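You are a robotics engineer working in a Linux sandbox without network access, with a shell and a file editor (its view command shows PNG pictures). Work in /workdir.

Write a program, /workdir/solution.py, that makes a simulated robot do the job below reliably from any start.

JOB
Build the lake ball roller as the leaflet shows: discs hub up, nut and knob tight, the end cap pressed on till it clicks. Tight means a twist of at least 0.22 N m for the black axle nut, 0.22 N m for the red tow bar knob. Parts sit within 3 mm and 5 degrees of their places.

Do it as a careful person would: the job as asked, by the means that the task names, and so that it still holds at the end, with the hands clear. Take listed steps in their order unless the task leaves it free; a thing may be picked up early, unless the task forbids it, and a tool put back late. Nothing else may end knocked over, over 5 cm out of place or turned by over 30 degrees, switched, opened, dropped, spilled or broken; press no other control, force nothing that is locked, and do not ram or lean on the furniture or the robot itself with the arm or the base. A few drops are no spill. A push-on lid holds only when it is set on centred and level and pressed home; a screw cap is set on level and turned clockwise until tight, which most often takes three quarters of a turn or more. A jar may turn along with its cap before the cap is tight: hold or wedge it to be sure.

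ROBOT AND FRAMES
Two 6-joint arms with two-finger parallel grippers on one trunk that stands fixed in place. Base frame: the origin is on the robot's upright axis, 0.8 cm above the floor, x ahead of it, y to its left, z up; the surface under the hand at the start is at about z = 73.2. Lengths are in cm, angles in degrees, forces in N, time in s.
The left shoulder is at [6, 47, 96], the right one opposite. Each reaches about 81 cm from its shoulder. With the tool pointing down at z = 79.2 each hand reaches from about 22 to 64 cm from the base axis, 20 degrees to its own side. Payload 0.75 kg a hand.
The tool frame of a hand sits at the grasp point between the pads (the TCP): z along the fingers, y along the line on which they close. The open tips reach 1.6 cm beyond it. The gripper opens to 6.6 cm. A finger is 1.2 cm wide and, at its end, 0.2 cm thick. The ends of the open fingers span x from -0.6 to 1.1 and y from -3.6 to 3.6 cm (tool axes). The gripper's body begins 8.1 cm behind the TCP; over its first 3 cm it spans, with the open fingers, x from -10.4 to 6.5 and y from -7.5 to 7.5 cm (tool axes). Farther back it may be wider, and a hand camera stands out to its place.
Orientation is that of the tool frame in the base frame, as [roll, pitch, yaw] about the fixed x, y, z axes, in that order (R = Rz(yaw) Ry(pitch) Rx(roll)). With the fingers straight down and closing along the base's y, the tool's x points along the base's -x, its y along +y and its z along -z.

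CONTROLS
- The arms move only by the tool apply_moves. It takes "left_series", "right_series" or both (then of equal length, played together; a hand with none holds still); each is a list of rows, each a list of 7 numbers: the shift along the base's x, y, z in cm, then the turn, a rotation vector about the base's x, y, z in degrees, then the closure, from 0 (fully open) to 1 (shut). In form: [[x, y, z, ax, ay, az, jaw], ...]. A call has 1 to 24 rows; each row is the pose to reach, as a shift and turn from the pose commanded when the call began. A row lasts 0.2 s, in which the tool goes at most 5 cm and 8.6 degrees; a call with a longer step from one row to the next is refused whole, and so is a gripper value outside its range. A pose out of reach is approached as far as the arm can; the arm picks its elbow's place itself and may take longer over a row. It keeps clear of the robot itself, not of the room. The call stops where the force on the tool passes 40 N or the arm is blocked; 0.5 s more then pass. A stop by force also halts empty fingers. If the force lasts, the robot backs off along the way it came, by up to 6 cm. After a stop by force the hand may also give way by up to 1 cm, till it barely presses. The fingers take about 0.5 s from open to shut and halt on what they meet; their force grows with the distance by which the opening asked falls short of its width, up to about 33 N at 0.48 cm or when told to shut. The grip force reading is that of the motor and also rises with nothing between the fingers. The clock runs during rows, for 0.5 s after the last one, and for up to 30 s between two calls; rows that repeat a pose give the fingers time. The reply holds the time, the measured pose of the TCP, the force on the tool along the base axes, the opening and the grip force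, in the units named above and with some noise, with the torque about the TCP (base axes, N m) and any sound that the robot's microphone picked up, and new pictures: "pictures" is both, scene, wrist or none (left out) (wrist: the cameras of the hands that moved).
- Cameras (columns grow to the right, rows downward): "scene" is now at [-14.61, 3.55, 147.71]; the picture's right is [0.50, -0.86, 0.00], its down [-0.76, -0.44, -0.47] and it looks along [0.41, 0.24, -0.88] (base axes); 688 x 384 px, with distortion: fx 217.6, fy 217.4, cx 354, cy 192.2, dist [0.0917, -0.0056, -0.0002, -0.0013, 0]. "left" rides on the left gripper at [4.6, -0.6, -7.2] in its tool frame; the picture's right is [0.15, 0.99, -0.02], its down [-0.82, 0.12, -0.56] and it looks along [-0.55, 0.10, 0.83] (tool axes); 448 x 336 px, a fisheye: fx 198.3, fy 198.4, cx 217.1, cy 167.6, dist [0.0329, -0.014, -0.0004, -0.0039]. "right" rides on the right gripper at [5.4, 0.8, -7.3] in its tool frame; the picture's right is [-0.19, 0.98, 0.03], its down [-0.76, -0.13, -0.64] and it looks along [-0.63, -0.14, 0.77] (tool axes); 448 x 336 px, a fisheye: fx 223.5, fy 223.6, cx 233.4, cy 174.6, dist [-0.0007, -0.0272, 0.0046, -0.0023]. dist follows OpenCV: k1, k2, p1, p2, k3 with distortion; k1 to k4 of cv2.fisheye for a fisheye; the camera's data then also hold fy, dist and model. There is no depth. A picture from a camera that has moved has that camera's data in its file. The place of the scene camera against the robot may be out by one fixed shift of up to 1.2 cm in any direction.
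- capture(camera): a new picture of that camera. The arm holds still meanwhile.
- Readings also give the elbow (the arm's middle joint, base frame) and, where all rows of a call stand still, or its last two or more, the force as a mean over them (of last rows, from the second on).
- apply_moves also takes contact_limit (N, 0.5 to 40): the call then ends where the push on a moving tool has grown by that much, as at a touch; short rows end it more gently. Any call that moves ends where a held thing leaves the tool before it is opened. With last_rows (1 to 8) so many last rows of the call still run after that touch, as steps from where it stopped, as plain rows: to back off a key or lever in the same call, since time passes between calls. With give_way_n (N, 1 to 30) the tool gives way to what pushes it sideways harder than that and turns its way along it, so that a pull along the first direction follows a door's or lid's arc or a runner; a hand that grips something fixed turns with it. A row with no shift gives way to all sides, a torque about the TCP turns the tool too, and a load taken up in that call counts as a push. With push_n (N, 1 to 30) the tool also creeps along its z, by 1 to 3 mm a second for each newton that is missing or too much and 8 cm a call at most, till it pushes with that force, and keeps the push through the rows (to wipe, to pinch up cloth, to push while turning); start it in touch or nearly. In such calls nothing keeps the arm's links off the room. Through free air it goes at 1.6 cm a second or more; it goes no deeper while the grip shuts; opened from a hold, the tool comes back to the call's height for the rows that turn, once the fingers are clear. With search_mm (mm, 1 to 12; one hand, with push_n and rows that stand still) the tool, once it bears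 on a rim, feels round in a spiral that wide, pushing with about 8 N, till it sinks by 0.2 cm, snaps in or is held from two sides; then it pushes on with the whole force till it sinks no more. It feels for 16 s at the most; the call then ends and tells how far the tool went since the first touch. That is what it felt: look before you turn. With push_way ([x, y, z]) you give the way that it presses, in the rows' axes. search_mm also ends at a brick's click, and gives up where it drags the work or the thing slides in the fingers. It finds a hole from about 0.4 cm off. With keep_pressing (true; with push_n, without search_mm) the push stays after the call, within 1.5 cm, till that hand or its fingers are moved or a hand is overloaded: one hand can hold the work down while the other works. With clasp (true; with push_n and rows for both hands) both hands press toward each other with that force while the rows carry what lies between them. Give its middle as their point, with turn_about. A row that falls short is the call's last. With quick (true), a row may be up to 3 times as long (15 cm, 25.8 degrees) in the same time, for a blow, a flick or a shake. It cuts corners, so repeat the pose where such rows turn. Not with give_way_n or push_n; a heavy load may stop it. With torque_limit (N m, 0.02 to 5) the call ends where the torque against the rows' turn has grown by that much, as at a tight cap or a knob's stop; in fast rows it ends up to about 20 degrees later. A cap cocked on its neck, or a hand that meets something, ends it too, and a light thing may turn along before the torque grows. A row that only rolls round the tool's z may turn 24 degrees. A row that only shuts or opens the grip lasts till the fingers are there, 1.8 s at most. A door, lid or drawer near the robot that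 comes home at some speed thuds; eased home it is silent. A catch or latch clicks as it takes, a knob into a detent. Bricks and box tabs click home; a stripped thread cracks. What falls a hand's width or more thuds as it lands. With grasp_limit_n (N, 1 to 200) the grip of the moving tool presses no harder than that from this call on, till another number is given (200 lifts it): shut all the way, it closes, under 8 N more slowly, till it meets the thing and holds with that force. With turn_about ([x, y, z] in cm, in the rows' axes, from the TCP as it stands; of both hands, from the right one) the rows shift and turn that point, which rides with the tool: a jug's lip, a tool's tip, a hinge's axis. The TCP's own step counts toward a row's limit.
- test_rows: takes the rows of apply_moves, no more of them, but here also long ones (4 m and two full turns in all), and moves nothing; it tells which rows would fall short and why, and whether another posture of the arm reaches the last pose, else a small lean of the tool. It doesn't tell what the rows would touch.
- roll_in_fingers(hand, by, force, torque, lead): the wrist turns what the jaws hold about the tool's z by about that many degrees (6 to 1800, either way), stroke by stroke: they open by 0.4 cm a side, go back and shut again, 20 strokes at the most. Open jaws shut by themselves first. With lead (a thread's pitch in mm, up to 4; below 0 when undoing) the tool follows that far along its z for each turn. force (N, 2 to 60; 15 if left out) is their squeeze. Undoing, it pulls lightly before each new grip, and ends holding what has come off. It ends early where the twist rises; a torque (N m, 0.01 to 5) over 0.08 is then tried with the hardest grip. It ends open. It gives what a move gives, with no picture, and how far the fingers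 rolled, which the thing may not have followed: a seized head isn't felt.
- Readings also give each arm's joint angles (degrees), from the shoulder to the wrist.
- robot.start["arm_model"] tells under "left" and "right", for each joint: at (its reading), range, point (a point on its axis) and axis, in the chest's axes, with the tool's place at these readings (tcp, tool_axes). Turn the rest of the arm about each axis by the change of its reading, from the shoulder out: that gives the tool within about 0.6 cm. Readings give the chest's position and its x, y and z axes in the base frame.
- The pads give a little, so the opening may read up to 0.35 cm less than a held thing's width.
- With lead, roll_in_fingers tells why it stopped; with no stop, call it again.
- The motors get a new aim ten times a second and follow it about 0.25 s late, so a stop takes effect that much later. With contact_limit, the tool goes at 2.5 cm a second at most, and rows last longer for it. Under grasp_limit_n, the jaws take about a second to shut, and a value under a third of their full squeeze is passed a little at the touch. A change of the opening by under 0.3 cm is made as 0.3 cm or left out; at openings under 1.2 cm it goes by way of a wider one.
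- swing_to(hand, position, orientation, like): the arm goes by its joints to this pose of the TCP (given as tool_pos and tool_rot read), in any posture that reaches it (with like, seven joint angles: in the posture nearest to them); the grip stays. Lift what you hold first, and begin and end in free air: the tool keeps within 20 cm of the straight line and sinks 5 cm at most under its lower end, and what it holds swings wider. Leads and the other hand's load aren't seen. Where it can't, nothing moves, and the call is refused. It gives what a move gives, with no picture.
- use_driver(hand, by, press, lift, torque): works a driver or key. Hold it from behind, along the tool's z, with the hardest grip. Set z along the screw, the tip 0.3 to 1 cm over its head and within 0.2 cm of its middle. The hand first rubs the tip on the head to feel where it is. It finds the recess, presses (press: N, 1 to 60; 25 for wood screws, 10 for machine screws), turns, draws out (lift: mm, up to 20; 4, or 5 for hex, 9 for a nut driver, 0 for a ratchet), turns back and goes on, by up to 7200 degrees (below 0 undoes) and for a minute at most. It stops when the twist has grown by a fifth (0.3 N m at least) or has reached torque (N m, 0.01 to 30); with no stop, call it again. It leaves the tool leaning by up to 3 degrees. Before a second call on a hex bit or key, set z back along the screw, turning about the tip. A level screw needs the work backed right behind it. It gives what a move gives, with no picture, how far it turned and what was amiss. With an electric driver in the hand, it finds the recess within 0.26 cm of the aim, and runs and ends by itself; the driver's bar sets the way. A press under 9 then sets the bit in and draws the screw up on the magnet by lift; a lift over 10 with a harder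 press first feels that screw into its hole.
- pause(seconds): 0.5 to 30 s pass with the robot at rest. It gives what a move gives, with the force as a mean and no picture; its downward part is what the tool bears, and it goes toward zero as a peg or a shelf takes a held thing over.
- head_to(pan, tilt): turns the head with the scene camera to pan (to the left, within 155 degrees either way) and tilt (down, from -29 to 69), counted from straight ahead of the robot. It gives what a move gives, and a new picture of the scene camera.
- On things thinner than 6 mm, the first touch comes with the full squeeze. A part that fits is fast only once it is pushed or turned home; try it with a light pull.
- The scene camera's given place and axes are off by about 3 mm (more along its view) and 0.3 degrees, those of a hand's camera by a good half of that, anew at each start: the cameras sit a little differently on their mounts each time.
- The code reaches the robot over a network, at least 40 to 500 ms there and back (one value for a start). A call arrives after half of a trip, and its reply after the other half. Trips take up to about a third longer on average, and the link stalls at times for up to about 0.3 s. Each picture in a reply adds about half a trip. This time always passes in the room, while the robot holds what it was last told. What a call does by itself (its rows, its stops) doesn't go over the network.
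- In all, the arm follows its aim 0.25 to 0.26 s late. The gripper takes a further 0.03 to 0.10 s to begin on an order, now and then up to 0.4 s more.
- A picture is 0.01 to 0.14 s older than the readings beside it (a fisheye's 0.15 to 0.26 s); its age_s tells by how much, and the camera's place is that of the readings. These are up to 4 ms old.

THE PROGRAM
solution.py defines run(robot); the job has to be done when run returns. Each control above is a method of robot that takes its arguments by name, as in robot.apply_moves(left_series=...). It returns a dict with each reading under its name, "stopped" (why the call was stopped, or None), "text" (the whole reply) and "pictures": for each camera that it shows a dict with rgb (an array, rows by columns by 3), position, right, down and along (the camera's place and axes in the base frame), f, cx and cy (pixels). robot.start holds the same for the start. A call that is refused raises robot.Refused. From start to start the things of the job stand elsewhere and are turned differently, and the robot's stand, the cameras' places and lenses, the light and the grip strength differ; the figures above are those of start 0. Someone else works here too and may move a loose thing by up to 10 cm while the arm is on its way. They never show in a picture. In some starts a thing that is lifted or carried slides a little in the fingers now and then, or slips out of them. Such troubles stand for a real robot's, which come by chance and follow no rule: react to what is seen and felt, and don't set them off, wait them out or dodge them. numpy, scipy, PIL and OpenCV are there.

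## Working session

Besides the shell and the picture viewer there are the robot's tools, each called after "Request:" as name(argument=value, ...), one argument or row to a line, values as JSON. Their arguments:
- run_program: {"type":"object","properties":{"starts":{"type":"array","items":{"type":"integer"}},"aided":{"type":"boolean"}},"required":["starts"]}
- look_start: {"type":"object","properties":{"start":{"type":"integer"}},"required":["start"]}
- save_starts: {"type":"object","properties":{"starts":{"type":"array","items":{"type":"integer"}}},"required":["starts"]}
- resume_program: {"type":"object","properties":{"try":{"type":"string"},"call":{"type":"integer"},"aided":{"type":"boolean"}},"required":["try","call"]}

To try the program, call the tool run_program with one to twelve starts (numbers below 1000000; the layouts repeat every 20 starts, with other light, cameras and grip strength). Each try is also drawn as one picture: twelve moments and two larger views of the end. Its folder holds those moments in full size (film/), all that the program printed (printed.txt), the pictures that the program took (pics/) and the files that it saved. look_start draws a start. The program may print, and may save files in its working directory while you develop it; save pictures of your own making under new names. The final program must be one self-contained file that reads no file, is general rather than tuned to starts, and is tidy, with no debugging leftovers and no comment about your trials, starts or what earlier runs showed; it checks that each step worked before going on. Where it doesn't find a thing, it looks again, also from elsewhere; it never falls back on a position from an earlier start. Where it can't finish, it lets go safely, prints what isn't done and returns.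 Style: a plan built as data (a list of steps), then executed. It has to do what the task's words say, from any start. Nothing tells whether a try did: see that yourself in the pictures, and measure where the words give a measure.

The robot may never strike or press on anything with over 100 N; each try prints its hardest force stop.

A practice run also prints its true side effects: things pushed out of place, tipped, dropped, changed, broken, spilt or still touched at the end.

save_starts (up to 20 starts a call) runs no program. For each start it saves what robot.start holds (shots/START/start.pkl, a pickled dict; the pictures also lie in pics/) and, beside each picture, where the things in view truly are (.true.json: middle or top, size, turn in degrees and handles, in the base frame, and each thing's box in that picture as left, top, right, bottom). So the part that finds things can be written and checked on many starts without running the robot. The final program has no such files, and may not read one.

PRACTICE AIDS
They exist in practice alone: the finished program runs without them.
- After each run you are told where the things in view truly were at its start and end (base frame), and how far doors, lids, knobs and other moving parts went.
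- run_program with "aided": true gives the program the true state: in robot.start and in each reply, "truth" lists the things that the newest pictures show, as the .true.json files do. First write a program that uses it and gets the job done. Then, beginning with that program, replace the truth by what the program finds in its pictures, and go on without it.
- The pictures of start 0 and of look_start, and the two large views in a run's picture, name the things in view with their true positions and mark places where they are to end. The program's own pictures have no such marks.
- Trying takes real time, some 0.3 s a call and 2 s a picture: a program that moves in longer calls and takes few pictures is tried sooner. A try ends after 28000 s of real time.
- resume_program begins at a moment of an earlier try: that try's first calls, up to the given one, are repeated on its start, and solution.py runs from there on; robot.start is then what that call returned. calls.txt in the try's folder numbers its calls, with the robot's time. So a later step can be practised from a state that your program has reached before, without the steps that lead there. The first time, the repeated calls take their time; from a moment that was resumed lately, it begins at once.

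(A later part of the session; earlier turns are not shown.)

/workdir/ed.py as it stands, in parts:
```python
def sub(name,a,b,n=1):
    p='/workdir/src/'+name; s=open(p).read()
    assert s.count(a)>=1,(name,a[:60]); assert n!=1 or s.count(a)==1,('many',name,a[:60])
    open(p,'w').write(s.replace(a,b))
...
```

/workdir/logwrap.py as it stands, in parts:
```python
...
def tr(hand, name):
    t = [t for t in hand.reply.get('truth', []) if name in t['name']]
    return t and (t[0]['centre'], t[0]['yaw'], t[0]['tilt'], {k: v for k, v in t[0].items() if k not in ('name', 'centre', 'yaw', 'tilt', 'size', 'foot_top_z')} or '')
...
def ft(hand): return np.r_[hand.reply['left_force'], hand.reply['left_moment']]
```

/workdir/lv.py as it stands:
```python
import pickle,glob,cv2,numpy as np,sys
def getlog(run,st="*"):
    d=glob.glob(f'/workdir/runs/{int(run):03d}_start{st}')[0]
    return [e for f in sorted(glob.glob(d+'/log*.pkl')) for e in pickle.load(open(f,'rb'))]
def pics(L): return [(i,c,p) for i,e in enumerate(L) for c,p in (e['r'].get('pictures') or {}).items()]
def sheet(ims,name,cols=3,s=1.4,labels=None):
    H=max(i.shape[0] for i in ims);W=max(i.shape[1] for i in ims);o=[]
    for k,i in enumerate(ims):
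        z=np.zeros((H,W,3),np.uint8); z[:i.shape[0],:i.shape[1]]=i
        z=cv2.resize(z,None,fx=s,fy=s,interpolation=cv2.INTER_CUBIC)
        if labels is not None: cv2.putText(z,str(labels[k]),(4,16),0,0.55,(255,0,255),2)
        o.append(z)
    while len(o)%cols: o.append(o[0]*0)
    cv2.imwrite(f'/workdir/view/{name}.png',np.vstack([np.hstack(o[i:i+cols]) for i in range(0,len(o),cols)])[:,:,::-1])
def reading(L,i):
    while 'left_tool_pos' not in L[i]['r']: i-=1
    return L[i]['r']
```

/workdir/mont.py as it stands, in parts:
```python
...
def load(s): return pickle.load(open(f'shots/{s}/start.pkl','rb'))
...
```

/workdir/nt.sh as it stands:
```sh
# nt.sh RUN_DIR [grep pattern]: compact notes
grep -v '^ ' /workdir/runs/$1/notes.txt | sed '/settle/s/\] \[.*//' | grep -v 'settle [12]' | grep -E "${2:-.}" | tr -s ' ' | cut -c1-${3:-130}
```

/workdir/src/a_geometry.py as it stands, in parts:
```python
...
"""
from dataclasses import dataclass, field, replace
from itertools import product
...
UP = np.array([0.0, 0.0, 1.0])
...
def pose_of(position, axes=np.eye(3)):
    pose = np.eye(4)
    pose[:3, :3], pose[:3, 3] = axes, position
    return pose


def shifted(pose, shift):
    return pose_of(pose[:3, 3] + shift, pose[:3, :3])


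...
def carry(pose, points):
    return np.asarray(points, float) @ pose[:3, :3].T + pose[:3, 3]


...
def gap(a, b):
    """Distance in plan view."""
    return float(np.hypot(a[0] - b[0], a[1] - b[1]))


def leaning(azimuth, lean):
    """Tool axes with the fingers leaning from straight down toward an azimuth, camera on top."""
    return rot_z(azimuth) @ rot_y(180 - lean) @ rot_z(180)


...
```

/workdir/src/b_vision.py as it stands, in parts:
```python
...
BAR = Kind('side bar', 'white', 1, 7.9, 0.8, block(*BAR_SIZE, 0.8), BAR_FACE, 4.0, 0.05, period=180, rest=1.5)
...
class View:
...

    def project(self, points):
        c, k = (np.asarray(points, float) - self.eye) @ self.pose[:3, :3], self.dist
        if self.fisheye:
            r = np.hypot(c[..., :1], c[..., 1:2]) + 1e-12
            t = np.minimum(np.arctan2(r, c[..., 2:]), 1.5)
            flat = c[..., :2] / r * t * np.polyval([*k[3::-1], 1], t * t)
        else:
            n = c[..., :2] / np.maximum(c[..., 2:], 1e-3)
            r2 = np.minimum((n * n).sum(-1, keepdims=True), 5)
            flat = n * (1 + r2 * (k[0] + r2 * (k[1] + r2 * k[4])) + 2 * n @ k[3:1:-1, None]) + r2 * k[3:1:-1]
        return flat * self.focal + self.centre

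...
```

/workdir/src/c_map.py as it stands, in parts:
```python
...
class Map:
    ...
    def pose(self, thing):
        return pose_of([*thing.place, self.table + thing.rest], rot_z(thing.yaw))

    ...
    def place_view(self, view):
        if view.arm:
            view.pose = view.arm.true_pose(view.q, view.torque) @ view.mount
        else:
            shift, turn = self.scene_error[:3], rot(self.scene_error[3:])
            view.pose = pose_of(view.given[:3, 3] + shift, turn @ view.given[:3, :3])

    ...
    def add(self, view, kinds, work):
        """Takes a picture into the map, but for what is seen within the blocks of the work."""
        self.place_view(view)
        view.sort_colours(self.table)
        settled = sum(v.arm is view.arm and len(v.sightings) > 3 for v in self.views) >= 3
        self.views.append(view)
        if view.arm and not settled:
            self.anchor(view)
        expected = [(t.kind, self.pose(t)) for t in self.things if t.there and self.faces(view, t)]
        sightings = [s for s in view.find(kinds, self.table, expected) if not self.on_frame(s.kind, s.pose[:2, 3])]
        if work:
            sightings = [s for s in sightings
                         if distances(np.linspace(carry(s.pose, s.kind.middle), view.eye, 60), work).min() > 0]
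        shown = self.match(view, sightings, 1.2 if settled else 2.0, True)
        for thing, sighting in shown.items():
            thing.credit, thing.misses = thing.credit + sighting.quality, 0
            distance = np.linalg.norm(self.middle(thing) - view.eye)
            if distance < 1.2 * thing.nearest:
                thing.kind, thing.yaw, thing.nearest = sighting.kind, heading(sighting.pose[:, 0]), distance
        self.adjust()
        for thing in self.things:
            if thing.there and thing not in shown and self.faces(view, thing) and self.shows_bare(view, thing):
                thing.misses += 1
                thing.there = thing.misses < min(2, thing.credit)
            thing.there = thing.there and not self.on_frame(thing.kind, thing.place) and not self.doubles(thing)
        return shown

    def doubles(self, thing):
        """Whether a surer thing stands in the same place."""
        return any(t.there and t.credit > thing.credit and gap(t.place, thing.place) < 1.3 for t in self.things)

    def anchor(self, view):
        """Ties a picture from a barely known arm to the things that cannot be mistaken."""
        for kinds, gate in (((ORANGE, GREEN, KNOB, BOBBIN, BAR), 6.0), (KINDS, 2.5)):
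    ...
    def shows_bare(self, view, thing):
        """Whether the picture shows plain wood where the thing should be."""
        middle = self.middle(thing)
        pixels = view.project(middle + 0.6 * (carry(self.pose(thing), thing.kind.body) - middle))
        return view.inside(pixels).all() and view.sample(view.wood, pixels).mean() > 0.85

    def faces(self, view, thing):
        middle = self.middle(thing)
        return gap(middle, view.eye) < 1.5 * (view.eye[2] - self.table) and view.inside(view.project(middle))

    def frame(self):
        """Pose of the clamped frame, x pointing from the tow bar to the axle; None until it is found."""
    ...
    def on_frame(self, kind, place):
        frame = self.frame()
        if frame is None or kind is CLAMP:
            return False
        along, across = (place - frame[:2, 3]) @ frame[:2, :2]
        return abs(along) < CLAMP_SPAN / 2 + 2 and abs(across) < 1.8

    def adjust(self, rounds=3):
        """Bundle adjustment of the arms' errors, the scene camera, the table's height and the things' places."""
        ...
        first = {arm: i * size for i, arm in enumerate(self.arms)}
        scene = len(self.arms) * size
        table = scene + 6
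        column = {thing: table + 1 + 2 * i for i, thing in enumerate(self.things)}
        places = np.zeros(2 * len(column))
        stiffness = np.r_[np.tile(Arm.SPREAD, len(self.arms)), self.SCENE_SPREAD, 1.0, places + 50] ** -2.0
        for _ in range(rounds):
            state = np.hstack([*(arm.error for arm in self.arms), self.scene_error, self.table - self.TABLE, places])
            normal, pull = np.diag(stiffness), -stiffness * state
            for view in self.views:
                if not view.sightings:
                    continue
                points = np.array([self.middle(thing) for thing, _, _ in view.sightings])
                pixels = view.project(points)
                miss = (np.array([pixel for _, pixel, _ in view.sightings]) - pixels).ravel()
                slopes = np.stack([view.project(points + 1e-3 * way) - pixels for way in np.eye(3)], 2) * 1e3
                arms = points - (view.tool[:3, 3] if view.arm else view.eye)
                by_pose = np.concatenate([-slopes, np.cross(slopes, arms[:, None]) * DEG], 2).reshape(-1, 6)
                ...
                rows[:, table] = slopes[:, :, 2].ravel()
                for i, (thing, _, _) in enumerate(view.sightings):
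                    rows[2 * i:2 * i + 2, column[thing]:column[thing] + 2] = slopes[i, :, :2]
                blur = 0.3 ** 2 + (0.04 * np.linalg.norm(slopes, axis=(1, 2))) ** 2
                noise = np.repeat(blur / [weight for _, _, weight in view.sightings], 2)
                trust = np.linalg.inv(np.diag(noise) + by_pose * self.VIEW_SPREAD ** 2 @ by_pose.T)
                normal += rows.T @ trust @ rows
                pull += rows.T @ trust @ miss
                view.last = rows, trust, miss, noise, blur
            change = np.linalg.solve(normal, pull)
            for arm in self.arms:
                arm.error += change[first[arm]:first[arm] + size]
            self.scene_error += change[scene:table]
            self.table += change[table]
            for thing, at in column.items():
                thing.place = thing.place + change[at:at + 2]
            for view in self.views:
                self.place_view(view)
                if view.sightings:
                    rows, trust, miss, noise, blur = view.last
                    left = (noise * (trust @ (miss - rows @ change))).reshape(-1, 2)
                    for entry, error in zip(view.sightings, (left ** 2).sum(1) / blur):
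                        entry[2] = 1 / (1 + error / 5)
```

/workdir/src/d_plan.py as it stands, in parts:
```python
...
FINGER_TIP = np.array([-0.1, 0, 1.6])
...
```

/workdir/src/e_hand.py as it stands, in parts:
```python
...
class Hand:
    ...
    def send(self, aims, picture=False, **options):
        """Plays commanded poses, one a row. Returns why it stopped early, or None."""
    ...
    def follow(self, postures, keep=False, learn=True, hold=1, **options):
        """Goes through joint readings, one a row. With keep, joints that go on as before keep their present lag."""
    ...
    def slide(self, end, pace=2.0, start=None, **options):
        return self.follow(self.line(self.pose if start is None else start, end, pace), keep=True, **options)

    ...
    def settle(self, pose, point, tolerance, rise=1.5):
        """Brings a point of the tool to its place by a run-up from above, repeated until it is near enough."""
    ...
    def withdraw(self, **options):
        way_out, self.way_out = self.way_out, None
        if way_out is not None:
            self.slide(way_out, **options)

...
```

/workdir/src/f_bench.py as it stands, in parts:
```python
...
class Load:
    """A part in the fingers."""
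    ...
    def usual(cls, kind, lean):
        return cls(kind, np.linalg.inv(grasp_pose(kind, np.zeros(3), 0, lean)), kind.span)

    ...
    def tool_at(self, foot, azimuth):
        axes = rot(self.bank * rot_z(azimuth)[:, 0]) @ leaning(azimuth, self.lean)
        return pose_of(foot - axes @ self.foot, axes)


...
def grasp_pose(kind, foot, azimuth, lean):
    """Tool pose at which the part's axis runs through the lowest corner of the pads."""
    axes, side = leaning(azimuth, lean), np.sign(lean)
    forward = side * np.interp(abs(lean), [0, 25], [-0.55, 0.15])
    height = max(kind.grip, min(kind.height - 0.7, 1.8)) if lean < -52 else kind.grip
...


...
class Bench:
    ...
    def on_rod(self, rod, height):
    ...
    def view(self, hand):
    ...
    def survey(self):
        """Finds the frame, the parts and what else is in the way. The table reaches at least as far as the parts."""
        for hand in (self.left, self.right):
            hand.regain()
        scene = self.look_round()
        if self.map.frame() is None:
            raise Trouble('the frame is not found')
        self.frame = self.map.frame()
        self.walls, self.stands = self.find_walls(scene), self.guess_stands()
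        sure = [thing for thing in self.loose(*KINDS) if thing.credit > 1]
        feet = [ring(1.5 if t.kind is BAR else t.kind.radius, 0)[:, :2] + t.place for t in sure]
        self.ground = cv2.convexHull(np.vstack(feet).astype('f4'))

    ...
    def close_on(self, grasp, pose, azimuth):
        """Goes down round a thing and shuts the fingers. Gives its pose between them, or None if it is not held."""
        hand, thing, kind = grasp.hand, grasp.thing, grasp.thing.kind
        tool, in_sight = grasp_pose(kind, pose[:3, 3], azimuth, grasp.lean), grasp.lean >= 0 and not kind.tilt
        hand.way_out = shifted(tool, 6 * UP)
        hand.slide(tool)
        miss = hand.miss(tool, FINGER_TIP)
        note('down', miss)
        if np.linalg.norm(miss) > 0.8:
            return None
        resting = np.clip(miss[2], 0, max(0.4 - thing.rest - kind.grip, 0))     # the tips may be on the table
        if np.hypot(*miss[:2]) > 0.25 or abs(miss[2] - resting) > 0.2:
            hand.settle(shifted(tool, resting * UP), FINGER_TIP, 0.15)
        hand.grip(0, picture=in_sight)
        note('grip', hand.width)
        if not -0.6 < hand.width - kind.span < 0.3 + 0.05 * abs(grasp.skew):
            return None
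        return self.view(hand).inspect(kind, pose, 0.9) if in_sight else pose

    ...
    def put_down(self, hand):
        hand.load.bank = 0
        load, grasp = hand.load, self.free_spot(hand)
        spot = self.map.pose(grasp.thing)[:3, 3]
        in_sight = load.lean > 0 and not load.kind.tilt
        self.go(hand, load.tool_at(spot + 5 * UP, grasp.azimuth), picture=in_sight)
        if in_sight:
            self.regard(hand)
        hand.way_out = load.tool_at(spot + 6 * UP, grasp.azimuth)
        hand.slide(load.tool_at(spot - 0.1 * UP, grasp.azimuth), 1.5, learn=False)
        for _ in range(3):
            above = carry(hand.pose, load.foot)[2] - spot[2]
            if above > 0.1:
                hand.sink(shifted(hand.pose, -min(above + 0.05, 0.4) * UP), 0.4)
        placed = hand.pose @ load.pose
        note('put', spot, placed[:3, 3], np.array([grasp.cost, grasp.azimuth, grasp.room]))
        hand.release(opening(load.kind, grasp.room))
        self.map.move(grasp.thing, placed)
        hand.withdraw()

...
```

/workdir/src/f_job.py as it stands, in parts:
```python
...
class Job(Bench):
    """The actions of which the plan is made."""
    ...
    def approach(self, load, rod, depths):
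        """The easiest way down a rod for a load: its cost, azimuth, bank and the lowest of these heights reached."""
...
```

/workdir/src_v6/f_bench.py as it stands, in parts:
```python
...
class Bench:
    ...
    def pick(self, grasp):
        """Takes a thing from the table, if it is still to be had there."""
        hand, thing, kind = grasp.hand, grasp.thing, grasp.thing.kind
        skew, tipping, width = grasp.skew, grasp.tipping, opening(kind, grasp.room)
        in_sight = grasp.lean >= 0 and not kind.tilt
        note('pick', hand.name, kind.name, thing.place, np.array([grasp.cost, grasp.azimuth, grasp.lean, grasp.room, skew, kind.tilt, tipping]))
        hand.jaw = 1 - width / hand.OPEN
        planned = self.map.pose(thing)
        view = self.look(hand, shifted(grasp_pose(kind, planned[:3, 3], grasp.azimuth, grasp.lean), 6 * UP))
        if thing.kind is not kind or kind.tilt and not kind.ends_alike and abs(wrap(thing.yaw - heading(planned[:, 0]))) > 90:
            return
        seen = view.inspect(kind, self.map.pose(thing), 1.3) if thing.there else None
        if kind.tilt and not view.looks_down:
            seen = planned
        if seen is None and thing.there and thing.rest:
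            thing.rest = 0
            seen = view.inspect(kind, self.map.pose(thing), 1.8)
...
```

```bash
cd /workdir && python3 t_slide.py 22 23 25 27 30 33 34 | cut -c1-330; cat src/d_plan.py
```

```text
022_start43/ 25 374 sleeve after approach 0.3,-0.9 s0.46; 377 sleeve after past 0.3,-0.1 s0.40; 384 sleeve after past 0.4,0.2 s0.44; 388 sleeve after past 0.3,0.1 s0.45
022_start51/ 21 213 bush after inspect 0.0,-0.4 s0.80
022_start54/ 23 349 sleeve after past 0.3,-0.1 s0.97; 363 sleeve after TROUBLE 0.3,0.1 s0.96
022_start56/ 21 155 spacer after approach 0.1,-0.5 s1.00
022_start58/ 22 467 nut after approach 0.0,-0.3 s0.71
022_start59/ 10 47 bush after approach 0.0,-0.3 s0.84; 193 disc after approach 0.0,-0.3 s0.81
022_start60/ 20 354 bar after past 0.3,-0.2 s0.47; 360 bar after past 0.1,-0.5 s0.47; 367 bar after past 0.2,-0.5 s0.45; OUT bar
023_start43/ 25 311 bobbin after approach 0.5,0.0 s0.91; 325 sleeve after approach 0.1,-0.5 s0.97; 354 bar after approach 0.2,-0.3 s0.85
023_start59/ 30 OUT disc
023_start60/ 22 194 disc after approach 0.3,-0.1 s0.82; 216 spacer after inspect 0.0,-0.3 s0.85; 357 bar after approach 0.2,-0.5 s0.92
023_start64/ 14 51 disc after past 0.3,0.0 s0.76; 83 disc after approach 0.1,-0.3 s0.81
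023_start68/ 42 32 bar after inspect 0.1,-0.5 s0.85; OUT knob; 319 bobbin after approach 0.4,-1.4 s0.51; 321 bobbin after TROUBLE 0.3,-0.9 s0.42
023_start69/ 26 OUT disc; OUT disc; 408 knob after approach 0.1,-0.4 s0.85
025_start81/ 24 OUT disc
025_start90/ 35 462 bar after TROUBLE 0.5,-0.0 s0.38; 480 bar after approach 0.1,-0.6 s0.89; 657 nut after past 0.3,-0.5 s0.61; OUT nut
027_start90/ 29 389 knob after inspect 0.1,-0.9 s0.81
030_start101 25 629 cap after TROUBLE 0.2,0.8 s0.95
030_start103 25 40 nut after inspect 0.0,-0.4 s0.79
030_start108 26 252 bush after inspect 0.1,-0.3 s0.81
030_start111 21 313 bar after approach 0.2,-0.5 s0.84
033_start113 23 296 bobbin after approach 0.4,-0.0 s0.97; OUT bar
033_start114 24 OUT disc; 275 sleeve after approach 0.1,-0.3 s0.95
033_start115 20 67 disc after past 0.1,-0.4 s0.62; 135 disc after approach 0.1,-0.3 s0.75
033_start124 70 683 knob after grip 0.4,-0.6 s0.47
034_start126 23 OUT disc; 250 bush after approach 0.1,-0.3 s0.78
034_start127 22 39 bush after approach 0.1,-0.4 s0.86
034_start129 25 OUT disc
034_start130 34 373 bar after inspect 0.2,-0.2 s0.83; 524 knob after inspect 0.2,-0.6 s0.69; 694 cap after approach 0.1,-0.3 s0.85
034_start131 22 OUT disc; 102 disc after approach 0.1,-0.5 s0.71
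034_start134 22 256 bush after approach 0.2,-0.3 s0.82; 352 bar after approach 0.2,-0.4 s0.91
034_start135 20 287 bar after approach 0.0,-0.3 s0.73
034_start136 18 OUT bar

# ---------------------------------------------------------------------------------------------
# Keeping clear: the hand and arm as points, the room as upright blocks
# ---------------------------------------------------------------------------------------------

def lattice(xs, ys, zs, step=1.6):
    axes = [np.linspace(a, b, 1 + int(np.ceil((b - a) / step))) for a, b in (xs, ys, zs)]
    points = np.stack(np.meshgrid(*axes), -1).reshape(-1, 3)
    return points[np.any((points == points.min(0)) | (points == points.max(0)), axis=1)]


EFFORT = np.array([0.9, 0.9, 0.65, 0.35, 0.4, 0.25])     # cm that a degree of each joint moves the hand
FINGER_TIP = np.array([-0.1, 0, 1.6])
HAND_BODY = np.vstack([lattice((-3.3, 3.6), (-7.7, 7.7), (-10.2, -7.7)),       # rail
                       lattice((-11.5, -3.3), (-2.6, 2.6), (-14, -9.6)),       # bracket
                       lattice((3.6, 7.2), (-2.8, 2.8), (-10.5, -7.2))])       # camera


def hand_points(width):
    """The hand's surface in its tool frame, fingers first."""
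    sections = [(z, *(np.interp(-z, [-1.6, 4.8, 7.7], v) for v in ([-0.1, -2.7, -3.3], [1, 3.2, 3.6], [0.2, 2.8, 3.2])))
                for z in (1.6, 0.6, -0.5, -1.8, -3.2, -4.8, -6.3)]
    fingers = [(x, side * (width / 2 + y), z) for z, back, front, thick in sections for side in (-1, 1)
               for x in (back, (back + front) / 2, front) for y in (0, thick)]
    return np.vstack([fingers, HAND_BODY])


def post(place, radius, top, yaw=0.0, length=0.0, width=0.0):
    """An upright block with rounded corners."""
    return [place[0], place[1], np.cos(yaw * DEG), np.sin(yaw * DEG), length / 2, width / 2, radius, top]


def distances(points, posts):
    """Distance of each point from each block."""
    x, y, cos, sin, length, width, radius, top = np.asarray(posts).T
    dx, dy = points[:, :1] - x, points[:, 1:2] - y
    along, across = abs(dx * cos + dy * sin) - length, abs(dy * cos - dx * sin) - width
    flat = np.where((along > 0) & (across > 0), np.hypot(along, across), np.maximum(along, across)) - radius
    above = points[:, 2:] - top
    return np.where((flat > 0) & (above > 0), np.hypot(flat, above), np.maximum(flat, above))


class Space:
    """The room as one arm finds it, with its fingers at some width and perhaps a load in them."""

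    LINKS = np.r_[[4.5] * 8, 3.8, [2.6] * 4, 3.5, 4.3, 4.3, [3.7] * 6]      # radii from the upper arm to the hand

    def __init__(self, arm, posts, table, width, load=()):
        self.arm, self.posts, self.table = arm, np.array(posts), table
        self.points = np.vstack([hand_points(width), np.reshape(load, (-1, 3))])
        self.may_touch = np.r_[:24, len(self.points) - len(load):len(self.points)]

    def rooms(self, q, reaching=False):
        """Room left to the table and to each block. When reaching, the fingertips may be at the table."""
        tool = self.arm.true_pose(q)
        elbow, wrist = self.arm.chain(q + self.arm.error[:6])[:2]
        links = np.vstack([np.linspace((self.arm.shoulder + elbow) / 2, elbow, 6), np.linspace(elbow, wrist, 12),
                           carry(tool, np.outer([-19, -17, -15, -13], UP))])
        points = carry(tool, self.points)
        heights = points[:, 2] - self.table
        if reaching:
            heights = np.delete(heights, self.may_touch) * 3
        of_hand, of_arm = distances(points, self.posts), distances(links, self.posts) - self.LINKS[:, None]
        return np.r_[heights.min(), np.minimum(of_hand.min(0), of_arm.min(0))]

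    def clearance(self, q, reaching=False):
        return self.rooms(q, reaching).min()

    def passable(self, a, b, least):
        share, length = 0.0, effort(a, b) + 1e-6
        while share < 1:
            q = a + (b - a) * share
            rooms = self.rooms(q)
            if np.any(rooms < least(q)):
                return False
            share += max(0.7 * rooms.min(), 0.6) / length
        return True

    def escape(self, q):
        """Postures that lead from that of q toward more room."""
        def tightness(posture):
            return np.exp(-self.rooms(posture)).sum()

        steps = np.vstack([np.eye(6), -np.eye(6)]) / EFFORT
        for _ in range(16):
            allowed = [p for p in q + steps if np.all((p > Arm.LOW - 3) & (p < Arm.HIGH + 1))]
            better = min(allowed, key=tightness, default=q)
            if not 0.04 < tightness(better) < tightness(q):
                return
            yield (q := better)

    def detours(self, q):
        """Postures with the wrist drawn up and in from that of q."""
        wrist, tool = self.arm.chain(q)[1:3]
        out = wrist - self.arm.shoulder
        reach = np.hypot(*out[:2])
        for height in {max(wrist[2], z) for z in (wrist[2] + 6, wrist[2] + 14, 122, 130, 138)}:
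            for radius in {reach, max(reach - 7, 22), max(reach - 15, 22), 26}:
                yield self.arm.read_joints(shifted(tool, [*out[:2] * (radius / reach - 1), height - wrist[2]]))

    def route(self, start, goal):
        """Corners of a short way between two postures that keeps clear; None if there is none."""
        ends = [(q, self.rooms(q) - 0.2) for q in (start, goal)]
        nodes, chance = [start, goal, *self.detours(start), *self.detours(goal)], np.random.default_rng(0)
        for freer in filter(None, (list(self.escape(q)) for q, rooms in ends if rooms.min() < 1)):
            nodes += [*freer, *self.detours(freer[-1])]
        for margin, growth, extra in ((2.5, 0.08, 0), (2.0, 0.05, 80), (1.2, 0.02, 160)):
            def least(q):
                return np.minimum(*(rooms + growth * effort(q, end) for end, rooms in ends)).clip(max=margin)

            spread = chance.uniform(2, 22, (extra, 1)) / EFFORT
            nodes += list(np.resize([start, goal], (extra, 6)) + spread * chance.normal(0, 0.5, (extra, 6)))
            usable = nodes[:2] + [q for q in nodes[2:]
                                  if np.all((q > Arm.LOW) & (q < Arm.HIGH)) and np.all(self.rooms(q) >= least(q))]
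            way = self.shortest(np.array(usable), least)
            if way:
                return way
        return None

    def shortest(self, nodes, least):
        """The cheapest chain of clear, straight moves from the first posture to the second."""
        cost, clear = np.linalg.norm((nodes[:, None] - nodes) * EFFORT, axis=2) + 4, set()
        while True:
            length, before = dijkstra(cost, indices=0, return_predecessors=True)
            if np.isinf(length[1]):
                return None
            way = [1]
            while way[0]:
                way.insert(0, before[way[0]])
            moves = list(zip(way, way[1:]))
            for a, b in moves[-1:] + moves[:-1]:
                if (a, b) not in clear and not self.passable(nodes[a], nodes[b], least):
                    cost[a, b] = cost[b, a] = np.inf
                    break
                clear.add((a, b))
            else:
                return list(nodes[way])


def effort(a, b):
    """About how far the hand's points go from one posture to another."""
    return float(np.linalg.norm((a - b) * EFFORT))
```

```bash
cd /workdir && for s in 126 128; do sh nt.sh 034_start$s '.' 220 | grep -B6 -A5 STOP; echo; done
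```

```text
53 ===== thread orange disc (axle)
53 pick left orange disc [46.22 64.23] [ 19.89 444. 35. 3.53 0. 0. 0. ]
55 inspect orange disc [46.22 64.25 74.55] 1.00
56 down [0. 0.17 0.12]
57 grip 2.94
57 inspect orange disc [46.16 64.3 74.63] 0.94
58 STOP stopped in row 6 (left hand): the held thing left the tool; the commanded pose is now the measured one
59 TROUBLE the orange disc slipped out of the fingers
63 tip [ 0.02 -0.02 0. ] 0.7561634
63 pick left orange disc [46.13 64.16] [ 17.37 444. 35. 3.62 0. 0. 0. ]
65 inspect orange disc [46.14 64.2 74.55] 1.00
66 down [ 0.11 -0.04 -0.02]
--
412 turn 2.97 2.94 -180 0.10 0 [-9.2 1.7 0.1 0.08 -0.06 0.1 ] [ 0.04 -0.01 0.06]
418 turn 3.47 2.94 -180 0.05 0 [-9.7 3.5 0.1 -0.18 -0.25 0.07] [-0.02 -0.03 -0.04]
424 turn 3.97 2.94 -180 0.04 0 [-6.7 3. -0.8 -0.11 0.02 0.05] [ 0.07 -0.01 -0.03]
430 turn 4.47 2.94 -180 0.08 0 [-7.8 2.5 -0.6 -0.06 0.09 0.08] [-0.05 -0.06 -0.1 ]
436 turn 4.97 2.97 -180 0.12 0 [-7. 2.4 -1.3 0.11 -0.4 0.12] [ 0.11 0. -0.17]
442 turn 5.47 2.94 -180 0.16 0 [-9.3 3.6 0.7 0. -0.12 0.16] [ 0.04 -0.02 -0.1 ]
447 STOP stopped in row 4 (left hand): the torque grew by the amount asked; the commanded pose is now the measured one
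448 turn 5.97 2.94 -8.17 0.02 0 [ 2.5 0.4 4. -0.07 0.31 0.02] [0.05 0.08 0.08]
449 turn 5.97 2.94 -13.17 0.44 1 [ 0.2 -2.5 12.6 0.33 0.03 0.46] [0.09 0.09 0.06]
450 turn 5.97 2.94 -18.17 0.49 2 [11.2 -6.1 4.9 0.3 0.27 0.51] [0.07 0.08 0.09]
451 turn 5.97 2.97 -23.17 0.58 4 [ 5.5 -4.5 9. 0.43 0.05 0.61] [0.08 0.09 0.06]
455 shows black axle nut 0.94 1.00
--
516 turn 3.00 2.94 -180 0.08 0 [-10. 4.8 0.8 -0.17 -0.42 0.09] [ 0.08 -0.04 -0.28]
522 turn 3.50 2.97 -180 0.10 0 [-9.1 4.3 0. -0.11 -0.45 0.11] [ 0.13 -0.04 -0.2 ]
528 turn 4.00 2.94 -180 0.03 0 [-5.7 3.9 0. -0.11 0.01 0.04] [ 0.05 -0.01 -0.36]
534 turn 4.50 2.94 -180 0.04 0 [-11. 6.8 -0.3 -0.6 -0.28 0.08] [ 0.03 -0.04 -0.24]
540 turn 5.00 2.97 -180 0.07 0 [-9.9 5.9 -0.6 -0.3 -0.46 0.09] [ 0.13 -0.02 -0.25]
546 turn 5.50 2.94 -180 0.19 0 [-8.1 5.4 0. -0.16 0. 0.2 ] [ 0.06 -0.02 -0.16]
551 STOP stopped in row 3 (left hand): the torque grew by the amount asked; the commanded pose is now the measured one
552 turn 6.00 2.94 -9.63 0.01 0 [ 1.5 0.3 4.8 -0.04 0.23 0. ] [ 0.1 0.07 -0.09]
553 turn 6.00 2.94 -14.63 0.50 1 [ 9.3 -7.6 4.6 0.31 0.26 0.52] [ 0.1 0.07 -0.06]
554 turn 6.00 2.97 -19.63 0.56 3 [ 8.4 -6.5 -0.4 0.38 -0.29 0.59] [ 0.09 0.07 -0.06]
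555 turn 6.00 2.97 -24.63 0.70 5 [-4.8 2.7 0. -0.13 -0.25 0.7 ] [ 0.09 0.06 -0.08]
556 STOP left hand out of reach, approached as far as the arm can
560 shows red tow bar knob 0.93 1.00
560 ===== press on blue end cap (axle)
561 inspect black axle nut [41.6 32.57 97.79] 0.90
561 pick left blue end cap [30.98 8.83] [ 22.23 438. 35. 3.33 0. 0. 0. ]
563 inspect blue end cap [31. 8.8 74.54] 0.78
--
585 press 0.20 [-0.08 -0.08 0.16] [ 0.2 0.1 4. -0.02 0.02 -0.01] 
586 press 0.00 [-0.02 -0.07 0.15] [ 0.1 -1.4 5.6 0.15 0.16 0.11] 
587 press -0.20 [ 0.07 -0.08 0.1 ] [-0.5 -3. 12.6 0.09 0.2 0.08] 
588 press -0.40 [ 0.12 -0.12 0.05] [-1.6 -1.9 12.7 0.06 0. 0. ] 
589 press -0.60 [ 0.19 -0.05 -0.01] [ 0.3 -3.4 21.2 0.1 0.12 0.08] 
590 press -0.80 [ 0.22 -0.04 -0.04] [-2. -4.3 31.3 0.17 0.15 0.07] 
591 STOP stopped in row 3 (left hand): the force on the tool passed its limit at 40 N (the readings are from after the stop); the commanded pose is now the measured one
592 press -1.00 [0.23 0.01 0.04] [ 0.5 0.6 3.7 0. -0.07 0. ] snap
595 shows blue end cap 0.83 1.00
595 ===== stand clear
597 ===== end

545 turn 2.97 2.97 -180 0.01 0 [-10.4 9. 0.4 -0.36 -0.64 0.06] [0.08 0.01 0.01]
551 turn 3.47 2.96 -180 0.01 0 [-8.6 5.8 0.1 0.01 -0.41 0.03] [ 0.03 -0.07 -0.1 ]
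557 turn 3.97 2.96 -180 0.01 0 [-10.2 6.4 0.4 -0.06 -0.57 0.05] [ 0.06 -0.01 -0.05]
563 turn 4.47 2.98 -180 0.04 0 [-8.8 6.5 0.4 -0.41 -0.63 0.09] [ 0.12 0.03 -0. ]
569 turn 4.97 2.97 -180 0.03 0 [-8. 6.7 0.2 -0.32 -0.5 0.07] [ 0.11 0.03 -0.03]
575 turn 5.47 2.97 -180 0.07 0 [-9.9 8.6 0.1 -0.49 -0.33 0.11] [ 0.11 0.04 -0.09]
580 STOP stopped in row 4 (left hand): the torque grew by the amount asked; the commanded pose is now the measured one
581 turn 5.97 2.98 -18.96 0.00 0 [ 0.4 -0.1 3.8 0.11 0.29 0.02] [-0.05 -0.01 0.01]
582 turn 5.97 2.98 -23.96 0.47 1 [ 8.2 -10.1 4.9 0.22 0.35 0.5 ] [-0.04 -0. -0.01]
583 turn 5.97 2.98 -28.96 0.58 3 [ 7.8 -8.8 5.7 0.34 0.24 0.61] [-0.01 0.02 -0.05]
584 turn 5.97 2.99 -33.96 0.74 5 [ 5.2 -6.8 4.8 0.11 0.08 0.75] [-0.01 0.02 -0.05]
588 shows red tow bar knob 0.90 1.00
--
629 press -0.20 [ 0.13 -0.14 -0.02] [ 0.2 -3.1 11.8 0.1 0.16 0.09] 
630 press -0.40 [ 0.14 -0.1 -0.03] [-1. -3.4 13.4 -0.23 -0.1 -0.08] 
631 press -0.60 [ 0.15 -0.1 -0.04] [-1.1 -4.6 19. 0.12 0.12 0.07] 
632 press -0.80 [ 0.17 -0.07 -0.03] [-0.9 -4.6 24.8 0.16 0. 0.03] 
633 press -1.00 [ 0.2 -0.04 -0.04] [-4.9 -2.6 27.7 -0.25 -0.15 -0.1 ] 
634 press -1.20 [ 0.21 -0. -0.05] [-5.1 -3.5 39.8 0.04 0.05 0.04] 
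635 STOP stopped in row 2 (left hand): the force on the tool passed its limit at 40 N (the readings are from after the stop); the commanded pose is now the measured one
636 press -1.40 [ 0.25 0.01 -0.01] [-1.3 0.3 4.7 -0.01 -0.09 -0.01] snap
639 shows blue end cap 0.89 1.00
639 ===== stand clear
641 ===== end
```

```bash
cd /workdir && for d in runs/03[1-4]_*; do echo "$(basename $d) $(grep -E '^[0-9]+ press ' $d/notes.txt 2>/dev/null | tail -2 | sed -E 's/ +/ /g; s/^[0-9]+ press//' | tr '\n' '|')"; done; grep -B3 -A3 "556 STOP" runs/034_start126/notes.txt | head -0; python3 - <<'EOF'
import sys; sys.path.insert(0,'/workdir')
from lv import *
L=getlog(34,128); 
for i in (634,635): print(L[i]['r']['text'][:330]); print([l for l in L[i]['r']['text'].split('\n') if not l.startswith(('left_','right_','chest','head'))])
EOF
```

```text
031_start101  -0.80 [ 0.09 -0.07 -0.05] [ 1.2 -3.5 19.7 -0.2 -0.06 -0.01] | -1.00 [ 0.08 -0.11 -0.16] [-1.3 -1.8 28.6 -0.18 -0.07 -0.01] snap|
032_start104  -1.40 [-0.01 -0.05 -0.44] [-0.3 -1.7 16.7 0.06 0.12 0.09] | -1.60 [ 0.16 -0.13 -0.51] [-6.5 0.2 25.3 -0.16 -0.19 -0.11] snap|
033_start112  -0.40 [ 0.16 -0.12 -0.05] [ 4.6 -4. 13.3 0.05 -0.14 -0.08] | -0.60 [ 0.14 -0.04 -0.1 ] [ 3.1 -3. 19. 0.09 -0.05 0.05] snap|
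033_start113  -0.60 [ 0.15 0.01 -0.1 ] [ 1.9 1.5 14.4 0.03 -0.25 -0.06] | -0.80 [ 0.06 0.08 -0.19] [ 5.2 -1.3 23.7 0.07 0.08 0.05] snap|
033_start114  -0.40 [ 0.19 -0.02 0.18] [ 1.2 -1.2 17.9 0.08 0.02 0.06] | -0.60 [0.13 0. 0.07] [ 0.5 -0.9 22.2 0.12 -0.04 -0.03] snap|
033_start115  -0.60 [0.17 0.03 0.06] [ 1.7 -1.8 18.1 0.14 -0.09 -0.01] | -0.80 [ 0.08 -0.01 -0.05] [ 0.2 -0.3 18.4 0.09 -0.31 -0.14] snap|
033_start116  -0.20 [0.06 0.04 0.34] [ 3.9 -0.1 12.8 0.1 -0.14 -0.06] | -0.40 [0.11 0.1 0.25] [ 2.6 -0.2 17.8 0.06 -0.19 0.01] snap|
033_start117  0.00 [0.24 0.07 0.38] [ 0.2 -1.1 11.7 0.04 0.14 0.07] | -0.20 [0.2 0.11 0.19] [ 0.9 -1.5 17.7 0.04 0.14 0.07] snap|
033_start118  -0.60 [0.3 0.01 0.06] [ 6.7 -2.9 15.9 0.12 -0.07 -0.01] | -0.80 [ 0.27 0.09 -0.03] [ 1.4 -0.8 21.9 0.16 -0.04 0.05] snap|
033_start119  -0.40 [ 0.26 -0.04 0.07] [ 4.3 -1.8 12. 0.09 0.19 0.07] | -0.60 [ 0.19 -0.03 -0.05] [ 6.3 -2.5 16.7 0.06 0.14 0.11] snap|
033_start124  -1.20 [ 0.02 0.12 -0.2 ] [-7.8 5.8 14.7 0.09 -0.02 0.05] | -1.40 [ 0.13 0.09 -0.28] [-4.7 4.8 23.7 0.3 0.11 0.12] snap|
033_start125  -0.80 [ 0.24 -0.01 -0.01] [ 0.7 1.2 17.3 -0.18 -0.21 -0.11] | -1.00 [ 0.23 0. -0.02] [ 4.2 -3.6 27.9 -0.01 -0.22 -0.1 ] snap|
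034_start125  -0.40 [ 0.18 -0.01 0.13] [ 2. -3. 10.6 -0.14 -0.09 -0.07] | -0.60 [ 0.09 -0.02 0.01] [ 4.5 -8. 18.3 0.17 0. 0.03] snap|
034_start126  -0.80 [ 0.22 -0.04 -0.04] [-2. -4.3 31.3 0.17 0.15 0.07] | -1.00 [0.23 0.01 0.04] [ 0.5 0.6 3.7 0. -0.07 0. ] snap|
034_start127  -0.40 [0.12 0.03 0.35] [ 1.9 -2.5 20.5 -0.04 -0.01 0.07] | -0.60 [0.05 0.03 0.24] [-0.9 -1.4 25.7 0.14 0.07 0.11] snap|
034_start128  -1.20 [ 0.21 -0. -0.05] [-5.1 -3.5 39.8 0.04 0.05 0.04] | -1.40 [ 0.25 0.01 -0.01] [-1.3 0.3 4.7 -0.01 -0.09 -0.01] snap|
034_start129  -0.40 [ 0.23 -0.07 0.01] [ 0.8 0.3 10.5 0.1 0.2 0.05] | -0.60 [ 0.25 -0.04 -0.12] [ 2.7 -2. 18.5 0.09 0.11 0.06] snap|
034_start130  -0.80 [ 0.22 -0.07 -0.05] [ 4. -2.3 19.7 0.17 0.09 0.11] | -1.00 [ 0.24 -0.05 -0.15] [ 2.8 -1.1 30.3 0.21 0.09 0.13] snap|
034_start131  -0.40 [0.18 0.02 0.05] [ 4.6 -2.9 12.2 -0.11 -0.14 -0.02] | -0.60 [ 0.05 0.04 -0.06] [ 5.5 -5. 15.9 0.2 0. 0.02] snap|
034_start132 
034_start133  0.00 [0.19 0.01 0.58] [-0.4 -6.3 19. 0.12 0.12 0.11] | -0.20 [0.17 0.05 0.42] [ 5.9 -5.7 25. 0.03 0.1 0.05] snap|
034_start134  -0.60 [ 0.17 -0.06 -0.12] [-0.2 -1.8 11.4 -0.11 -0.06 -0.03] | -0.80 [ 0.11 -0.04 -0.25] [ 2.1 -3.5 20.4 0.07 0.18 0.09] snap|
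034_start135  -0.60 [0.2 0.15 0.03] [ 0.9 1.3 15.2 -0.05 -0.22 -0.09] | -0.80 [ 0.19 0.18 -0.02] [-5.7 0.8 23.9 0.23 -0.12 0. ] snap|
034_start136 
time: 2151.5
left_tool_pos: [43.01, 25.07, 101.92]
left_tool_rot: [178.8, -31.6, 6.5]
left_force: [-5.1, -3.5, 39.8]
left_moment: [0.04, 0.05, 0.04]
left_width: 0.0
left_grip_force: 19.3
left_joint angles: [40.5, -0.4, 0.0, 104.1, -26.6, 55.6, -122.2]
left_elbow: [10.41, 43.29, 125.98]
right_tool_pos: [20.11, -51.25, 111.96]
rig
['time: 2151.5', "left joints allow a turn about the tool's z of: [50.0, -290.0]"]
time: 2152.8
left_tool_pos: [43.04, 25.09, 101.97]
left_tool_rot: [178.6, -31.7, 6.6]
left_force: [-1.1, 2.0, -0.5]
left_moment: [-0.09, -0.12, -0.08]
left_width: 0.02
left_grip_force: 0.9
left_joint angles: [40.4, -0.4, 0.0, 104.1, -26.5, 55.5, -122.2]
left_elbow: [10.41, 43.29, 125.98]
right_tool_pos: [20.11, -51.25, 111.96]
r
['time: 2152.8', "left joints allow a turn about the tool's z of: [50.0, -290.0]", 'heard: snap', 'stops so far: 1, the hardest at 40 N', 'stopped in row 2 (left hand): the force on the tool passed its limit at 40 N (the readings are from after the stop); the commanded pose is now the measured one']
```

```bash
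cd /workdir && cp -r src src_v7 && cat > tmp_b.py <<'EOF'
from ed import *
sub('a_geometry.py','from dataclasses import','from copy import copy\nfrom dataclasses import')
sub('c_map.py','''        self.adjust()
        for thing in self.things:
            if thing.there and thing not in shown and self.faces(view, thing) and self.shows_bare(view, thing):
                thing.misses += 1
                thing.there = thing.misses < min(2, thing.credit)
            thing.there = thing.there and not self.on_frame(thing.kind, thing.place) and not self.doubles(thing)
        return shown
''','''        self.adjust()
        self.weed(view, shown)
        self.views[-1] = view.without_pixels()

    def weed(self, view, shown):
        """Strikes off things in whose place the pictures show bare wood, the frame or something else."""
        for thing in [t for t in self.things if t.there and t not in shown]:
            thing.credit -= sum(s.quality for other, s in shown.items() if gap(other.place, thing.place) < 1.3)
            if self.faces(view, thing) and self.shows_bare(view, thing):
                thing.misses += 1
                thing.there = thing.misses < min(2, thing.credit)
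        for thing in self.things:
            thing.there = thing.there and not self.on_frame(thing.kind, thing.place) and not self.doubles(thing)
''')
sub('b_vision.py','''    def project(self, points):
''','''    def without_pixels(self):
        light = copy(self)
        light.rgb = light.image = light.wood = light.colours = None
        return light

    def project(self, points):
''')
sub('c_map.py','''                view.last = rows, trust, miss, noise, blur
''','''                terms.append((view, rows, trust, miss, noise, blur))
''')
sub('c_map.py','''            normal, pull = np.diag(stiffness), -stiffness * state
''','''            normal, pull, terms = np.diag(stiffness), -stiffness * state, []
''')
sub('c_map.py','''                if view.sightings:
                    rows, trust, miss, noise, blur = view.last
                    left = (noise * (trust @ (miss - rows @ change))).reshape(-1, 2)
                    for entry, error in zip(view.sightings, (left ** 2).sum(1) / blur):
                        entry[2] = 1 / (1 + error / 5)
''','''            for view, rows, trust, miss, noise, blur in terms:
                left = (noise * (trust @ (miss - rows @ change))).reshape(-1, 2)
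                for entry, error in zip(view.sightings, (left ** 2).sum(1) / blur):
                    entry[2] = 1 / (1 + error / 5)
''')
sub('f_bench.py','''        self.frame = self.map.frame()
''','''        self.frame = self.map.frame()
        self.map.place_view(scene)
''')
# deeper hold on the bar
sub('f_bench.py','''        tool, in_sight = grasp_pose(kind, pose[:3, 3], azimuth, grasp.lean), grasp.lean >= 0 and not kind.tilt
        hand.way_out = shifted(tool, 6 * UP)
''','''        in_sight = grasp.lean >= 0 and not kind.tilt
        beneath = 0.5 * (kind is BAR and thing.rest > 0)    # on its stand, the thin bar can be taken deeper
        tool = grasp_pose(kind, pose[:3, 3] - beneath * UP, azimuth, grasp.lean)
        hand.way_out = shifted(tool, (6 + beneath) * UP)
''')
sub('f_bench.py','''        resting = np.clip(miss[2], 0, max(0.4 - thing.rest - kind.grip, 0))     # the tips may be on the table
''','''        resting = np.clip(miss[2], 0, max(0.4 - kind.grip, beneath))    # the tips may be on the table or the stand
''')
sub('f_bench.py','''        hand.way_out = load.tool_at(spot + 6 * UP, grasp.azimuth)
        hand.slide(''','''        hand.way_out = load.tool_at(spot + 6 * UP, grasp.azimuth)
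        spot[2] += max(self.map.table - carry(load.tool_at(spot, grasp.azimuth), FINGER_TIP)[2], 0)
        hand.slide(''')
EOF
python3 tmp_b.py; cat mkres.py; ls runs/034_start128/state_* | tail -4; grep -n "\.add(\|shown" src/*.py | head -20
```

```text
# usage: mkres.py RUN START CALL [done] [extra.py]  -> solution.py that resumes from that checkpoint
import sys,base64,glob,zlib
run,st,call=map(int,sys.argv[1:4]); done=sys.argv[4] if len(sys.argv)>4 else '-'
src=''.join(open(f).read() for f in sorted(glob.glob('/workdir/src/[a-g]_*.py')))
b=base64.b64encode(zlib.compress(open(f'/workdir/runs/{run:03d}_start{st}/state_{call:03d}.pkl','rb').read())).decode()
src+=f'''
def after(job): job.carry_out(PLAN)
{open(sys.argv[5]).read() if len(sys.argv)>5 else ''}
def run(robot):
    import base64, zlib
    job = restore(robot, _pk.loads(zlib.decompress(base64.b64decode('{b}'))))
    {'pass' if done=='-' else 'job.done = '+done}
    after(job)
'''
open('/workdir/solution.py','w').write(src+open('/workdir/logwrap.py').read())
runs/034_start128/state_487.pkl
runs/034_start128/state_588.pkl
runs/034_start128/state_639.pkl
runs/034_start128/state_641.pkl
src/c_map.py:66:        shown = self.match(view, sightings, 1.2 if settled else 2.0, True)
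src/c_map.py:67:        for thing, sighting in shown.items():
src/c_map.py:73:        self.weed(view, shown)
src/c_map.py:76:    def weed(self, view, shown):
src/c_map.py:78:        for thing in [t for t in self.things if t.there and t not in shown]:
src/c_map.py:79:            thing.credit -= sum(s.quality for other, s in shown.items() if gap(other.place, thing.place) < 1.3)
src/c_map.py:97:        shown = {}
src/c_map.py:99:            known = [t for t in self.present(sighting.kind) if t not in shown]
src/c_map.py:107:            shown[thing] = sighting
src/c_map.py:108:        view.sightings = [[thing, sighting.pixel, 1.0] for thing, sighting in shown.items()]
src/c_map.py:109:        return shown
src/d_plan.py:135:                clear.add((a, b))
src/e_hand.py:20:        self.arm = Arm(name, np.add(robot.start['chest position'], robot.start['arm_model'][name]['point'][1]))
src/f_bench.py:221:            self.map.add(view, kinds, [] if self.frame is None else self.work_posts()[1:])
src/f_bench.py:340:            self.upset.add(kind.name)
src/f_bench.py:385:            self.upset.add(kind.name)
src/f_bench.py:501:                self.upset.add(kind.name)
src/f_job.py:157:        self.upset.add(kind.name)
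src/f_job.py:318:                self.upset.add(kind.name)
```

```bash
cd /workdir; cat > exp_cap.py <<'EOF'
def _press(self, rod):
    hand, (kind, level) = self.left, rod.stack[-1]
    azimuth = self.approach(Load.usual(kind, 30), rod, [level])[1]
    top = self.on_rod(rod, level + kind.height)
    touch = pose_of(top, leaning(azimuth, 30)) @ pose_of(-rod.pad)
    hand.jaw = 1
    self.go(hand, shifted(touch, 3 * UP))
    hand.way_out = hand.pose
    hand.settle(shifted(touch, UP), rod.pad, 0.1)
    def say(*a):
        print(*a, np.round(hand.miss(touch, rod.pad), 2), ft(hand)[:3], hand.heard, tr(hand, 'end cap')[:3:2])
        return hand.clicked
    def go():
        rise = 0.8
        for limit in (18, 23, 28, 33):
            while True:
                hand.slide(shifted(touch, rise * UP), 0.4, shifted(touch, (rise + 0.2) * UP), learn=False, picture=rise < -0.3)
                if rise < 0 and say('press %.1f' % rise): return
                rise -= 0.2
                if ft(hand)[2] > limit: break
            hand.send([hand.aim] * 10)
            if say('held'): return
            aim = hand.aim; p = carry(aim, rod.pad)
            hand.send([shifted(aim, 0.25 * np.array([np.sin(a), 1 - np.cos(a) if 0 else np.cos(a), 0])) for a in np.linspace(0, 4 * np.pi, 17)] + [aim] * 2)
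            if say('circled'): return
    go()
    hand.follow([hand.q], learn=False); say('eased')
    hand.withdraw(); say('off')
Job.press = _press
EOF
python3 mkres.py 34 128 588 - exp_cap.py
```

```text
(no output)
```

Request:
resume_program(
  try="034_start128",
  call=588,
  aided=true,
)

```text
start 128: the program ran to its end; ended at 2183 s after 60 calls; force stops 0; side effects: none; picture: runs/035_start128/film.png
truly, at the start (base frame, cm): white bush middle [33.8, 3.3, 73.9], turned -75.0 degrees; orange disc middle [41.1, 61.4, 74.1], turned -37.0 degrees; black spacer middle [45.8, -10.9, 74.6], turned 14.0 degrees; green disc middle [54.9, 27.2, 74.1], turned -152.0 degrees; black spacer middle [35.9, 12.5, 74.6], turned 136.0 degrees; green disc middle [56.3, -8.7, 74.1], turned -172.0 degrees; black spacer middle [24.7, -10.8, 74.6], turned 90.0 degrees; green disc middle [25.1, 54.5, 74.1], turned 6.0 degrees; black spacer middle [37.7, -0.8, 74.6], turned -160.0 degrees; orange disc middle [27.4, 42.2, 74.1], turned -71.0 degrees; white bush middle [52.1, -23.1, 73.9], turned -146.0 degrees; grey sleeve middle [42.2, -16.1, 79.1], turned 128.0 degrees; yellow rope bobbin middle [47.4, -24.6, 74.5], turned -149.0 degrees; grey sleeve middle [41.0, -19.8, 79.1], turned 2.0 degrees; side bar middle [27.3, 20.8, 75.3], turned 145.0 degrees; black axle nut middle [36.1, 22.2, 74.3], turned -89.0 degrees
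truly, at the end (base frame, cm): orange disc middle [43.1, 24.8, 93.4], turned -127.0 degrees; green disc middle [43.1, 24.8, 84.7], turned -134.0 degrees; green disc middle [43.1, 24.8, 89.1], turned 114.0 degrees; green disc middle [43.1, 24.7, 80.4], turned -126.0 degrees; orange disc middle [43.2, 24.8, 76.1], turned 174.0 degrees; grey sleeve middle [43.5, 15.7, 78.9], turned -121.0 degrees; yellow rope bobbin middle [43.5, 15.6, 84.8], turned 16.0 degrees; grey sleeve middle [43.5, 15.5, 90.8], turned 116.0 degrees; side bar middle [43.4, 20.1, 96.2], turned -87.0 degrees; black axle nut middle [43.2, 24.8, 97.6], turned -126.0 degrees; red tow bar knob middle [43.6, 15.6, 97.6], turned 90.0 degrees; blue end cap middle [43.2, 24.8, 99.7], turned -56.0 degrees
press -0.2 [ 0.12 -0.04  0.03] [ 2.3 -2.  11.5]  []
press -0.4 [ 0.13  0.   -0.03] [ 2.9 -2.4 13.1]  []
press -0.6 [ 0.13  0.01 -0.03] [-0.9  0.2 15.1] snap []
eased [ 0.12  0.02 -0.03] [-4.5  3.2  4.8] snap []
off [-0.14 -0.09  2.81] [ 0.  -0.9 -5.6] snap []
The roller is built.
```

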